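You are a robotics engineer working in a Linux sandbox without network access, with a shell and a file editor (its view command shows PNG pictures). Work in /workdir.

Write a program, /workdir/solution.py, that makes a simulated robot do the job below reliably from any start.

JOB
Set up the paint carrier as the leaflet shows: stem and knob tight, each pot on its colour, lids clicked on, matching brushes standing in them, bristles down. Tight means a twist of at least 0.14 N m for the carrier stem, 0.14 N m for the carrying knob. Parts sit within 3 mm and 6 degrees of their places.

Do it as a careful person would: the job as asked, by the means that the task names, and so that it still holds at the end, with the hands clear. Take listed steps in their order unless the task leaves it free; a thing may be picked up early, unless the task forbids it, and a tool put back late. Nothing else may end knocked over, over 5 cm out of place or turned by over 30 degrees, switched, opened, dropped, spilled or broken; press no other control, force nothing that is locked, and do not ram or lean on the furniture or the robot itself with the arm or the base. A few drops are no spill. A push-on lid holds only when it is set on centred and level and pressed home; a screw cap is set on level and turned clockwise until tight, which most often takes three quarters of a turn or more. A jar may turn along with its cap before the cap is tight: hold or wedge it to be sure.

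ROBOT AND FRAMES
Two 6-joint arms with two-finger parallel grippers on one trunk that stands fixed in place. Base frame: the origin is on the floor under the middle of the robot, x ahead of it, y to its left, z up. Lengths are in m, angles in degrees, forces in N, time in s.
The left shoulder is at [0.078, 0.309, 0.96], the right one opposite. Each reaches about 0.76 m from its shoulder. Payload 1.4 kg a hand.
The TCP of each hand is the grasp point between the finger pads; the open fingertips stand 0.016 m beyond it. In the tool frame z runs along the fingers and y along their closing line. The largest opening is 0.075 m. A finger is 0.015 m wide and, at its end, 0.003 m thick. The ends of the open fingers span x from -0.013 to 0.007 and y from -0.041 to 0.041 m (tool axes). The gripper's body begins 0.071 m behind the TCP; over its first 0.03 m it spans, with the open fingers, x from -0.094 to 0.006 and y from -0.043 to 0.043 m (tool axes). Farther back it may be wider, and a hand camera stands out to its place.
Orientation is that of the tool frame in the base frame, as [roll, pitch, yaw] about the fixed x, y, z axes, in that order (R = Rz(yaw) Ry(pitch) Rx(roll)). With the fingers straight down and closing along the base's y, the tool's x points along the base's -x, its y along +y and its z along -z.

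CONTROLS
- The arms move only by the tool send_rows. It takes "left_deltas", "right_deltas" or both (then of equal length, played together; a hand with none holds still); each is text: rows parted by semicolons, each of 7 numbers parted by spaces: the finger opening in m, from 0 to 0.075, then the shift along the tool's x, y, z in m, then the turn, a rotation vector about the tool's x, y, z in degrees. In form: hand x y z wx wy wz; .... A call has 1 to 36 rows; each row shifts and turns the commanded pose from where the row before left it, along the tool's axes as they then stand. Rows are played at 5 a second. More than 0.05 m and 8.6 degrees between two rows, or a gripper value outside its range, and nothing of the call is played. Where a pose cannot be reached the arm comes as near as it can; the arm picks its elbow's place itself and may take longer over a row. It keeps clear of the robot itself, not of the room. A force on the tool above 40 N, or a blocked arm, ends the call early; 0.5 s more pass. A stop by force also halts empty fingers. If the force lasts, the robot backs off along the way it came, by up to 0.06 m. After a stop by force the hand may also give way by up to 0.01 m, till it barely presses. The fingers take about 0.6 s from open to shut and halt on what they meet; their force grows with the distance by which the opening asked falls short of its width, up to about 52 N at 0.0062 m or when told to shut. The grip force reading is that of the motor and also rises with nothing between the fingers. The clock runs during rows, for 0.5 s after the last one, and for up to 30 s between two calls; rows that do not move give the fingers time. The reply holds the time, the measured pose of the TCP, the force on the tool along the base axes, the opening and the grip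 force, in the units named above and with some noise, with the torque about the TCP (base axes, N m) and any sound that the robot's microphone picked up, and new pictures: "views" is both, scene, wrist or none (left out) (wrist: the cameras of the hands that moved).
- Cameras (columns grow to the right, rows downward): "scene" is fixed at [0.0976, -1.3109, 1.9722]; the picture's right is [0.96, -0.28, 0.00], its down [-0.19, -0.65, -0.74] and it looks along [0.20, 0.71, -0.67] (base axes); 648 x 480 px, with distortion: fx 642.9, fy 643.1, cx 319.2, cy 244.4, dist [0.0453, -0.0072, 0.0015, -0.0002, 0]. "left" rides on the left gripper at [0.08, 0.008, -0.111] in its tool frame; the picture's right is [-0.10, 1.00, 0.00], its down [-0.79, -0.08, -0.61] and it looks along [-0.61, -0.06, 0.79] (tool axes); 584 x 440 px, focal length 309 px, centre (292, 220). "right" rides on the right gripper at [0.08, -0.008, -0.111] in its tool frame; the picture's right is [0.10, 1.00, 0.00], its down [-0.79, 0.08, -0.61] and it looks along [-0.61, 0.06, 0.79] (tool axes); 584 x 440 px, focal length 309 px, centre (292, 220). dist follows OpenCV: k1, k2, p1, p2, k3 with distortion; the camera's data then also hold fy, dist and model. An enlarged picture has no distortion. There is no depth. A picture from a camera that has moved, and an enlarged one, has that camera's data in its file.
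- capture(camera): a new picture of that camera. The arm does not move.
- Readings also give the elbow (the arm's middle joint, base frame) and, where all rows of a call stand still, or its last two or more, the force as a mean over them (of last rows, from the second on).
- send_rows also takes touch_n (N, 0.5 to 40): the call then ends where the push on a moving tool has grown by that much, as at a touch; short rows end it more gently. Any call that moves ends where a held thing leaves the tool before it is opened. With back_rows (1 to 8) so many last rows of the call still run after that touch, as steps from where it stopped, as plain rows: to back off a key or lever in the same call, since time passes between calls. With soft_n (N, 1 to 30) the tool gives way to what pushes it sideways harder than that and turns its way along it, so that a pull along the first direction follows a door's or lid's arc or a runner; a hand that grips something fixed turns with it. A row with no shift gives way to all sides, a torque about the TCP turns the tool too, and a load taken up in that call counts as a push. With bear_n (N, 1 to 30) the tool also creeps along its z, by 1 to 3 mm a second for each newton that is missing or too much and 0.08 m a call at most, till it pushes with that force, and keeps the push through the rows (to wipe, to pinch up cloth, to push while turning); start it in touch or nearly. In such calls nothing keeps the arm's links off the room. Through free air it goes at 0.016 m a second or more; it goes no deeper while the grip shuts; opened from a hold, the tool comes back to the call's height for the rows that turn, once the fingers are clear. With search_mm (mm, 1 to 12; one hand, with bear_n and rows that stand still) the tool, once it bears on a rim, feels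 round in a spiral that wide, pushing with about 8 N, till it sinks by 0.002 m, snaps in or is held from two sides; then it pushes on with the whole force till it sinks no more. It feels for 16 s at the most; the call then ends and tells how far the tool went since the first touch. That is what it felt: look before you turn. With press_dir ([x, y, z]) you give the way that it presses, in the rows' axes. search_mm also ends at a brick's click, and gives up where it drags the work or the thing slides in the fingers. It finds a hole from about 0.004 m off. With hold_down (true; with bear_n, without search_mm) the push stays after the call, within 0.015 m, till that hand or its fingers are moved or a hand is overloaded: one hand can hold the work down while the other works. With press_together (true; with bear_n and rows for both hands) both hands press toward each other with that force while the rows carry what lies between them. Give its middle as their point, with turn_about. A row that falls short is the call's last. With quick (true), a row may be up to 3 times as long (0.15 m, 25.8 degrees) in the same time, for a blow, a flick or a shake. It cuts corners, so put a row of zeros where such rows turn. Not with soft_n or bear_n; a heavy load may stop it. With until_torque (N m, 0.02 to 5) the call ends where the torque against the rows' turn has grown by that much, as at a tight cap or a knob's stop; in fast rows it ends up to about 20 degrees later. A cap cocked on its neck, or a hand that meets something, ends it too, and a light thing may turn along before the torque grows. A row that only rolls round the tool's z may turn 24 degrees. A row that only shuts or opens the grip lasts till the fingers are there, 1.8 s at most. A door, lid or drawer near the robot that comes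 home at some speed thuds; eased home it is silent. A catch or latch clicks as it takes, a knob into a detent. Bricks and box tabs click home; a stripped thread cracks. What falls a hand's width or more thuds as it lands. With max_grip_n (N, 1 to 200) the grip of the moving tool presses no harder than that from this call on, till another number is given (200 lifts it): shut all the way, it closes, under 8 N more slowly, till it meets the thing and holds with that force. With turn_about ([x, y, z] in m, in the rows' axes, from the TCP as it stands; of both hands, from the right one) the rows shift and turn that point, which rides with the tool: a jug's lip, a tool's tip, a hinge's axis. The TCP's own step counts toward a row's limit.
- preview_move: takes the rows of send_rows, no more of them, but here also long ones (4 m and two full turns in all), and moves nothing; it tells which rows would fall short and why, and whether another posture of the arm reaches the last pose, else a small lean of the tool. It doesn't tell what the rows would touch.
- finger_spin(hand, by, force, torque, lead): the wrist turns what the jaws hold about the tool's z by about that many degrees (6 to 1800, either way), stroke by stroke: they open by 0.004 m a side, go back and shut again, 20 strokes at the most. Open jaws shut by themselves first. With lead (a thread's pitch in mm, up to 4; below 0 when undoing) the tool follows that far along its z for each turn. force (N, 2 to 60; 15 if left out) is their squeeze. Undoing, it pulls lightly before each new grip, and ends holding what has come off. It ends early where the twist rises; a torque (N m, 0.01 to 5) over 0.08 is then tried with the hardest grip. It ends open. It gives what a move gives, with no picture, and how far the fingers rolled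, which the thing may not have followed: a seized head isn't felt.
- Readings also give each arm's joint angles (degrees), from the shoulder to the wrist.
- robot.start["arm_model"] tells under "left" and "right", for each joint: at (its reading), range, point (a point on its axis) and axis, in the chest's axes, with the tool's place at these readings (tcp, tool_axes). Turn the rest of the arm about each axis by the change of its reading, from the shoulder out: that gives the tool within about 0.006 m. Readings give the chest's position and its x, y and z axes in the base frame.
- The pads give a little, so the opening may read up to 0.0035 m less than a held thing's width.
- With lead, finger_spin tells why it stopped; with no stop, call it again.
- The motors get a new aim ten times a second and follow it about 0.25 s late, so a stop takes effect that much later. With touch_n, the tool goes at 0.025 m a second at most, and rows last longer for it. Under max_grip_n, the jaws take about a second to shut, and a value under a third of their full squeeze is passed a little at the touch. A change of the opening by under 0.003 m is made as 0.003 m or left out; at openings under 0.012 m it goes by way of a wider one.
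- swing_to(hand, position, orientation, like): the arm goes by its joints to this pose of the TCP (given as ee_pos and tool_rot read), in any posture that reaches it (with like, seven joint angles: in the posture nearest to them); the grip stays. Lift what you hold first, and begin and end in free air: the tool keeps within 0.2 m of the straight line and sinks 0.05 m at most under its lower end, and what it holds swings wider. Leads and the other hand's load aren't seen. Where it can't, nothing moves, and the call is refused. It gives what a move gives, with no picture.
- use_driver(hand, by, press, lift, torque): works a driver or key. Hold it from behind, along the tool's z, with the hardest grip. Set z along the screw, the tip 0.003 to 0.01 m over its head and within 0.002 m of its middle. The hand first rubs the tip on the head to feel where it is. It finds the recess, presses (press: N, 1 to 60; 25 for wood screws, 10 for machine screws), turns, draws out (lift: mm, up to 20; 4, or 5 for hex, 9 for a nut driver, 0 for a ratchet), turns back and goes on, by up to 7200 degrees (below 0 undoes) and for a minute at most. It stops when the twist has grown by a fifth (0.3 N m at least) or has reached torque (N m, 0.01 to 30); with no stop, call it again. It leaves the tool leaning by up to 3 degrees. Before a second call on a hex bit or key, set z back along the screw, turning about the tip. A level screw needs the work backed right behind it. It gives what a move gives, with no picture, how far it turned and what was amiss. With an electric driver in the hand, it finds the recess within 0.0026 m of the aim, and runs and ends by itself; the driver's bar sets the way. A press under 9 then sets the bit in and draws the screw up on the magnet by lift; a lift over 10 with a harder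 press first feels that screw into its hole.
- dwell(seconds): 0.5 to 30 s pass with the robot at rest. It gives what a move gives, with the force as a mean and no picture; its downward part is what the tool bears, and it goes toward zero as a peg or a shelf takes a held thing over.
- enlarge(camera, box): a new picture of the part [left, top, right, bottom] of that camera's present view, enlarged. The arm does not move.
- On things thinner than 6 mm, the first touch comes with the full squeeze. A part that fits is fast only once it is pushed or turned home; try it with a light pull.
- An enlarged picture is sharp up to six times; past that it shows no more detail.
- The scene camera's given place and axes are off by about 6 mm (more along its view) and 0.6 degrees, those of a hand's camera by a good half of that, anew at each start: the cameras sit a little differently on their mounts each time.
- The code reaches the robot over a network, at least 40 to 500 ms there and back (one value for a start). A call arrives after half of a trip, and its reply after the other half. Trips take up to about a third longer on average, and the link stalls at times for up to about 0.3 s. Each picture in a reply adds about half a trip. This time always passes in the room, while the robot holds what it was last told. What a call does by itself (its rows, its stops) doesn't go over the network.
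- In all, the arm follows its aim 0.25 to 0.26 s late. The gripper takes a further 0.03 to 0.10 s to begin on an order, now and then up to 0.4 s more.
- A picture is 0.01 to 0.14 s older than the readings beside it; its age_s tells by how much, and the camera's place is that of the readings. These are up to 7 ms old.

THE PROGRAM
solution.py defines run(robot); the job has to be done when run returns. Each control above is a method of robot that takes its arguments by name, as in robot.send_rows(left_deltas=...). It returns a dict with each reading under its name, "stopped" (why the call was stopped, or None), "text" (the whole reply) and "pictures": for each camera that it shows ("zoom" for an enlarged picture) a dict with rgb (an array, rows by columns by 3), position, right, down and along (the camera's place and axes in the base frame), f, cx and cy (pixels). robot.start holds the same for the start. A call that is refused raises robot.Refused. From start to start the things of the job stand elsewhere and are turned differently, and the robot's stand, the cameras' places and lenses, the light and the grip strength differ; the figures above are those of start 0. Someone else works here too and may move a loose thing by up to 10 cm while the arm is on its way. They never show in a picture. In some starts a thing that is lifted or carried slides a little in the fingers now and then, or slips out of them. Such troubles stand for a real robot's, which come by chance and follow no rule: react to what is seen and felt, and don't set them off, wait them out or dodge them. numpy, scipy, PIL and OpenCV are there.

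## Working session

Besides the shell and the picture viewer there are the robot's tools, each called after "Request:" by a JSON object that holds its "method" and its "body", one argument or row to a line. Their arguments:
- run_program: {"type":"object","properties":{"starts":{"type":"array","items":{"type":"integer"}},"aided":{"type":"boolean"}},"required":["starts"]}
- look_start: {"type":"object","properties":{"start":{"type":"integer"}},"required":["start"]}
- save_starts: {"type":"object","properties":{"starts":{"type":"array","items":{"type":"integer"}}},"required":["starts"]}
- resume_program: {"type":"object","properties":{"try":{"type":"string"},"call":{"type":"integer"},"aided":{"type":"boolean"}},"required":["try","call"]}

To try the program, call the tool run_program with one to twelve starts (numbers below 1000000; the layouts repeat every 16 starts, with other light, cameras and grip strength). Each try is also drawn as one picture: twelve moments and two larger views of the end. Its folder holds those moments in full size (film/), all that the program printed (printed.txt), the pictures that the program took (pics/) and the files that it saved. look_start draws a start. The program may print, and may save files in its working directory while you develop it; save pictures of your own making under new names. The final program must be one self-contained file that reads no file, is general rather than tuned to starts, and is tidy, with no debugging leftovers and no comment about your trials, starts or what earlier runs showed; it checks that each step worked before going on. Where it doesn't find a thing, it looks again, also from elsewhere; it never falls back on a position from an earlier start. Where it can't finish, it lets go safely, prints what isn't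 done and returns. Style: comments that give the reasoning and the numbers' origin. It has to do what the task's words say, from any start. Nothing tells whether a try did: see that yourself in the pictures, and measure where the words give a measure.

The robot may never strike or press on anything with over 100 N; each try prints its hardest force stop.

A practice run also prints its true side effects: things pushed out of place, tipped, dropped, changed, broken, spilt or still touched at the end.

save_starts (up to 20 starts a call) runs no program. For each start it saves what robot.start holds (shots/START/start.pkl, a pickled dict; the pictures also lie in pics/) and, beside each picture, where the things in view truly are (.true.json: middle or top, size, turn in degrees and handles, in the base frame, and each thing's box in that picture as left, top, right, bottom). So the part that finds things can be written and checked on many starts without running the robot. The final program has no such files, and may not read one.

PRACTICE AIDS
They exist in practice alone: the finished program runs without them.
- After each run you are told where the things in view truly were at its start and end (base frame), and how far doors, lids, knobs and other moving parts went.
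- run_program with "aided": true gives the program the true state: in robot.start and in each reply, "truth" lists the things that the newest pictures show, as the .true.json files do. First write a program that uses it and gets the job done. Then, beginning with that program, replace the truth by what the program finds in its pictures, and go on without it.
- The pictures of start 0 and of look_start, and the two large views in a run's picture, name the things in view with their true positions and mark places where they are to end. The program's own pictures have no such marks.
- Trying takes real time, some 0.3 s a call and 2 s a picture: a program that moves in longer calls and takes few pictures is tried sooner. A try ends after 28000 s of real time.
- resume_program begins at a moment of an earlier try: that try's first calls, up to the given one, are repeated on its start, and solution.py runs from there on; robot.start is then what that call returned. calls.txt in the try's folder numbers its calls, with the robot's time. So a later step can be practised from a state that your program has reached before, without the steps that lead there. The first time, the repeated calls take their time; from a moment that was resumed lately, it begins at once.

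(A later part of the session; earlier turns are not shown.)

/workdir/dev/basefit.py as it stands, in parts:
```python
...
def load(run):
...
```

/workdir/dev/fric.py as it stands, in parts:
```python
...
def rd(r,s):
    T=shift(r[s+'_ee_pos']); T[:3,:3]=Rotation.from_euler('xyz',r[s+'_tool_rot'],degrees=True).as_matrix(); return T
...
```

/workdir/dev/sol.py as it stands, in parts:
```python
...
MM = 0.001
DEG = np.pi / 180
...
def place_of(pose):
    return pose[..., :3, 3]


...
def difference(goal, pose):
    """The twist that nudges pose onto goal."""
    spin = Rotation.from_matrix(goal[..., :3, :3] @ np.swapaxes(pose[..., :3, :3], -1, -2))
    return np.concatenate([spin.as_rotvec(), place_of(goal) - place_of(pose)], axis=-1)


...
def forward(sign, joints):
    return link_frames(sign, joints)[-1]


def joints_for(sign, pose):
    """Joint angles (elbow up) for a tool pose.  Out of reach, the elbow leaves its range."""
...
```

```bash
cd /workdir; cat > /tmp/a.py <<'E'
import sys; sys.path.insert(0,'/workdir/dev')
from fric import *
np.set_printoptions(precision=2)
log=pickle.load(open('runs/006_start15/log.pkl','rb')); q0=0;T0=np.eye(4)
f=lambda v,n=2:' '.join('%5.*f'%(n,x) for x in v)
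for i,(n,k,r) in enumerate(log[1:]):
    T=rd(r,'right'); q=joints_for(-1,T); aim=k['aim'] if 'aim' in k else aim
    if i<20 or 33<=i<53 or i>=99: print(i,n[0],'%.1f'%r['time'],'e',f((aim-q)/DEG),'| d',f((q-q0)/DEG) if i<99 else f(r['right_contact_force'],1),'|',f(difference(forward(-1,aim),T)[3:]/MM,1),'|',f(place_of(T)/MM,1) if i>=99 else '',[ (a,b) for a,b in r.items() if a not in log[2][2] and 'mean' not in a] or '')
    q0=q
E
python /tmp/a.py
```

```text
0 s 4.1 e  0.06  0.43 -0.46 -0.25  0.25  0.39 | d 24.27  4.18 109.43 36.75 91.91  3.36 |   2.9   1.3   0.4 |  
1 s 5.2 e  0.06  0.43 -0.46 -0.25  0.25  0.39 | d  0.00  0.00  0.00  0.00  0.00  0.00 |   2.9   1.3   0.4 |  
2 s 6.3 e  0.06  0.43 -0.46 -0.25  0.25  0.39 | d  0.00  0.00  0.00  0.00  0.00  0.00 |   2.9   1.3   0.4 |  
3 s 7.3 e  0.06  0.43 -0.46 -0.25  0.25  0.39 | d  0.00  0.00  0.00  0.00  0.00  0.00 |   2.9   1.3   0.4 |  
4 d 10.2 e  0.06  0.45 -0.49 -0.25  0.25  0.39 | d  0.01 -0.02  0.02 -0.00  0.00  0.01 |   3.0   1.3   0.4 |  
5 s 11.3 e  0.11  0.30 -0.37 -0.02  0.26  0.36 | d  0.05  0.25 -0.22 -0.13  0.08  0.13 |   1.6   0.9   0.3 |  
6 s 12.3 e  0.21  0.34 -0.36  0.03  0.37  0.46 | d -0.01  0.06 -0.11  0.05 -0.00 -0.00 |   1.2   1.2  -0.0 |  
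7 s 13.4 e  0.26  0.19 -0.28  0.20  0.54  0.52 | d  0.05  0.25 -0.18 -0.08 -0.07  0.04 |   0.2   0.7   0.2 |  
8 s 14.5 e  0.18  0.21 -0.48  0.38  0.46  0.46 | d  0.18  0.08  0.11 -0.08  0.18  0.16 |   0.6   0.5   1.0 |  
9 s 15.6 e  0.12 -0.13  0.06  0.06  0.24  0.50 | d  0.16  0.44 -0.64  0.42  0.32  0.06 |  -0.6   0.2   0.4 |  
10 s 16.7 e -0.04 -0.19  0.09  0.07  0.22  0.36 | d  0.26  0.15 -0.13  0.09  0.12  0.23 |  -0.3  -0.9   0.6 |  
11 s 17.7 e  0.10 -0.25 -0.03  0.25  0.30  0.41 | d -0.04  0.16  0.02 -0.08  0.02  0.05 |  -0.7  -0.2   1.4 |  
12 s 18.8 e -0.05 -0.34  0.15  0.06  0.17  0.26 | d  0.05 -0.01 -0.08  0.09  0.03  0.05 |  -0.5  -1.0   1.2 |  
13 s 19.9 e -0.00 -0.39  0.28 -0.02  0.09  0.21 | d -0.15 -0.05 -0.02 -0.02 -0.02 -0.05 |  -1.0  -0.6   0.8 |  
14 s 20.9 e -0.09 -0.51  0.40 -0.12 -0.00  0.12 | d -0.01  0.02 -0.02  0.00 -0.00 -0.01 |  -1.0  -1.0   1.0 |  
15 s 22.0 e -0.01 -0.61  0.66 -0.37  0.04  0.09 | d -0.18  0.00 -0.16  0.15 -0.14 -0.07 |  -1.4  -0.7   0.5 |  
16 s 23.2 e -0.03 -0.63  0.73 -0.43 -0.08 -0.02 | d -0.08 -0.08  0.03 -0.05  0.02  0.01 |  -1.5  -0.7   0.3 |  
17 s 24.2 e  0.07 -0.34  0.46 -0.43  0.01 -0.12 | d -0.20 -0.39  0.37 -0.09 -0.19 -0.00 |  -0.5   0.1   0.0 |  
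18 s 25.3 e -0.01 -0.43  0.56 -0.53 -0.08 -0.20 | d -0.02 -0.01  0.01 -0.00 -0.01 -0.01 |  -0.4  -0.2   0.2 |  
19 s 26.3 e  0.07 -0.58  0.71 -0.64 -0.19 -0.32 | d -0.18  0.05 -0.06  0.01  0.01  0.02 |  -1.0   0.4   0.4 |  
33 s 43.1 e  0.11  0.20 -0.11  0.32  0.24  0.65 | d -7.52 16.31 -16.42  4.89 15.22 28.91 |  -0.7   0.4  -1.1 |  
34 s 44.2 e  0.16  0.17 -0.08  0.35  0.30  0.80 | d -0.05  0.03 -0.04 -0.04 -0.06 -0.14 |  -1.0   0.6  -1.1 |  
35 s 45.3 e  0.16  0.17 -0.08  0.35  0.30  0.80 | d  0.00  0.00  0.00  0.00  0.00  0.00 |  -1.0   0.6  -1.1 |  
36 s 46.4 e  0.17  0.15 -0.05  0.35  0.30  0.80 | d -0.00  0.02 -0.03  0.01 -0.00 -0.00 |  -1.1   0.6  -1.1 |  
37 d 49.2 e  0.17  0.13 -0.00  0.32  0.30  0.80 | d -0.00  0.02 -0.05  0.03 -0.00 -0.00 |  -1.2   0.6  -1.2 |  
38 s 50.3 e  0.24  0.22  0.06  0.17  0.44  0.85 | d  0.03  0.01 -0.16  0.25 -0.04  0.05 |  -1.0   0.8  -1.9 |  
39 s 51.4 e  0.08  0.17  0.12  0.17  0.39  0.61 | d  0.26  0.16 -0.16  0.11  0.15  0.34 |  -1.0  -0.4  -1.9 |  
40 s 52.5 e  0.17  0.25  0.01  0.28  0.49  0.70 | d  0.01  0.01  0.01 -0.01  0.01  0.01 |  -1.1  -0.0  -2.0 |  
41 s 53.5 e -0.06  0.26 -0.03  0.16  0.19  0.43 | d  0.33  0.10 -0.05  0.22  0.39  0.37 |  -0.3  -0.9  -1.8 |  
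42 s 54.6 e  0.02  0.30 -0.13  0.37  0.37  0.52 | d  0.02  0.06 -0.00 -0.10 -0.07  0.00 |  -0.6  -0.9  -1.7 |  
43 s 55.7 e -0.06  0.05  0.12  0.24  0.14  0.40 | d  0.17  0.34 -0.34  0.22  0.32  0.22 |  -1.2  -1.0  -1.2 |  
44 s 56.7 e -0.04  0.14 -0.03  0.24  0.18  0.38 | d  0.08  0.02  0.05  0.10  0.06  0.12 |  -0.5  -0.8  -1.0 |  
45 s 57.8 e -0.02  0.03  0.10  0.20  0.22  0.42 | d -0.12  0.00 -0.04 -0.06 -0.13 -0.14 |  -1.0  -0.8  -0.9 |  
46 s 58.9 e -0.08 -0.04  0.05  0.04  0.02  0.29 | d -0.03 -0.02  0.15  0.06  0.10  0.03 |  -0.1  -0.6   0.0 |  
47 s 59.9 e -0.17 -0.12  0.09 -0.03 -0.08  0.20 | d -0.01 -0.02  0.06 -0.04 -0.00 -0.01 |   0.0  -1.0   0.3 |  
48 s 61.0 e -0.20 -0.18  0.11 -0.10 -0.19  0.07 | d -0.07 -0.04  0.08 -0.03  0.01  0.03 |   0.2  -0.9   0.7 |  
49 s 62.0 e  0.01 -0.20 -0.13  0.07  0.07 -0.02 | d -0.31 -0.08  0.34 -0.27 -0.36 -0.01 |   0.5  -0.0   2.1 |  
50 s 63.1 e  0.01 -0.32  0.02 -0.06 -0.03 -0.12 | d -0.10  0.02 -0.06  0.03 -0.00 -0.00 |   0.2   0.1   2.3 |  
51 s 64.2 e -0.02 -0.39  0.14 -0.22 -0.14 -0.24 | d -0.07 -0.04 -0.02  0.06  0.01  0.02 |   0.3   0.2   2.2 |  
52 s 65.3 e -0.14 -0.42  0.12 -0.19 -0.30 -0.34 | d  0.03 -0.07  0.12 -0.13  0.07 -0.00 |   0.4  -0.3   2.4 |  
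99 s 121.6 e -0.16 -0.26  0.30 -0.34  0.09 -0.03 | d  -1.9  -1.2  -1.8 |   0.4  -1.1   0.2 | 378.3 -186.8 899.8 
100 s 124.5 e -0.10  0.28 -0.06 -0.32  0.01 -0.26 | d   0.0   1.3   0.9 |   1.2  -0.4  -1.1 | 377.5 -187.5 801.1 
101 s 125.9 e -0.02  0.01  0.14 -0.45  0.00 -0.28 | d  -2.0   0.0   1.0 |   0.9  -0.0  -0.3 | 377.8 -187.9 797.3 
102 s 127.4 e -0.04  0.10  0.20 -0.50  0.03 -0.20 | d   0.0  -0.2   0.9 |   0.5  -0.3  -1.0 | 378.2 -187.6 795.0 
103 s 128.9 e -0.08  0.24  0.31 -0.66  0.01 -0.24 | d  -0.8   0.8   0.7 |   0.0  -0.7  -2.1 | 378.7 -187.2 793.1 
104 s 130.4 e -0.24  0.04  0.30 -0.54 -0.01 -0.29 | d   0.5  -0.5   1.0 |   0.5  -1.5  -1.0 | 378.2 -186.4 789.0 
105 s 131.8 e -0.02 -0.02  0.33 -0.60  0.04 -0.18 | d  -0.8   0.4   1.9 |   0.3  -0.2  -0.7 | 378.4 -187.7 785.7 
106 s 133.3 e -0.09  0.39  0.25 -0.84  0.01 -0.25 | d  -3.0  -0.9   7.5 |   0.7  -0.5  -2.5 | 378.0 -187.4 784.5 
107 s 134.8 e -0.07  0.71  0.48 -1.49  0.02 -0.23 | d  -3.4  -0.4  17.4 |   0.7  -0.4  -4.7 | 378.0 -187.5 783.7 
108 s 136.3 e -0.11  1.08  0.54 -2.02  0.01 -0.26 | d  -4.9  -1.0  29.4 |   1.3  -0.4  -6.6 | 377.4 -187.5 782.6 
109 d 139.2 e -0.11  1.07  0.53 -2.00  0.01 -0.26 | d  -5.2  -2.3  28.8 |   1.3  -0.4  -6.5 | 377.4 -187.5 782.5 
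110 s 141.5 e -0.14 -0.36  0.10  0.26 -0.01 -0.29 | d   0.5  -0.5  -1.2 |  -0.4  -1.2   1.4 | 379.1 -186.7 793.6 
111 s 145.0 e -0.13 -1.77 -0.44  2.01 -0.00 -0.29 | d  -0.1  -0.6   6.0 |   0.3  -0.9  10.1 | 378.4 -187.0 784.9 
112 d 146.9 e -0.13 -1.77 -0.44  2.01 -0.00 -0.29 | d  -0.1  -0.5   5.3 |   0.3  -0.9  10.1 | 378.4 -187.0 784.9 
113 s 150.4 e -0.12 -1.97 -0.42  2.09  0.00 -0.28 | d  -3.9  -0.3  16.8 |   0.4  -0.8  11.1 | 378.3 -187.1 783.9 
114 d 152.2 e -0.12 -1.97 -0.42  2.09  0.00 -0.28 | d  -4.5  -1.4  14.9 |   0.4  -0.8  11.1 | 378.3 -187.1 783.9 
115 s 155.7 e -0.06 -2.16 -0.49  2.25  0.02 -0.21 | d  -6.0  -1.1  28.6 |   0.7  -0.3  12.3 | 378.0 -187.6 782.7 
116 d 157.6 e -0.06 -2.16 -0.49  2.25  0.02 -0.21 | d  -6.3  -1.7  28.0 |   0.7  -0.3  12.3 | 378.0 -187.6 782.7 
117 s 161.0 e -0.31 -2.82 -1.89  4.71  0.00 -0.26 | d  -0.2  -0.4  -0.9 |   0.0  -2.1  20.5 | 378.7 -185.8 819.5 
```

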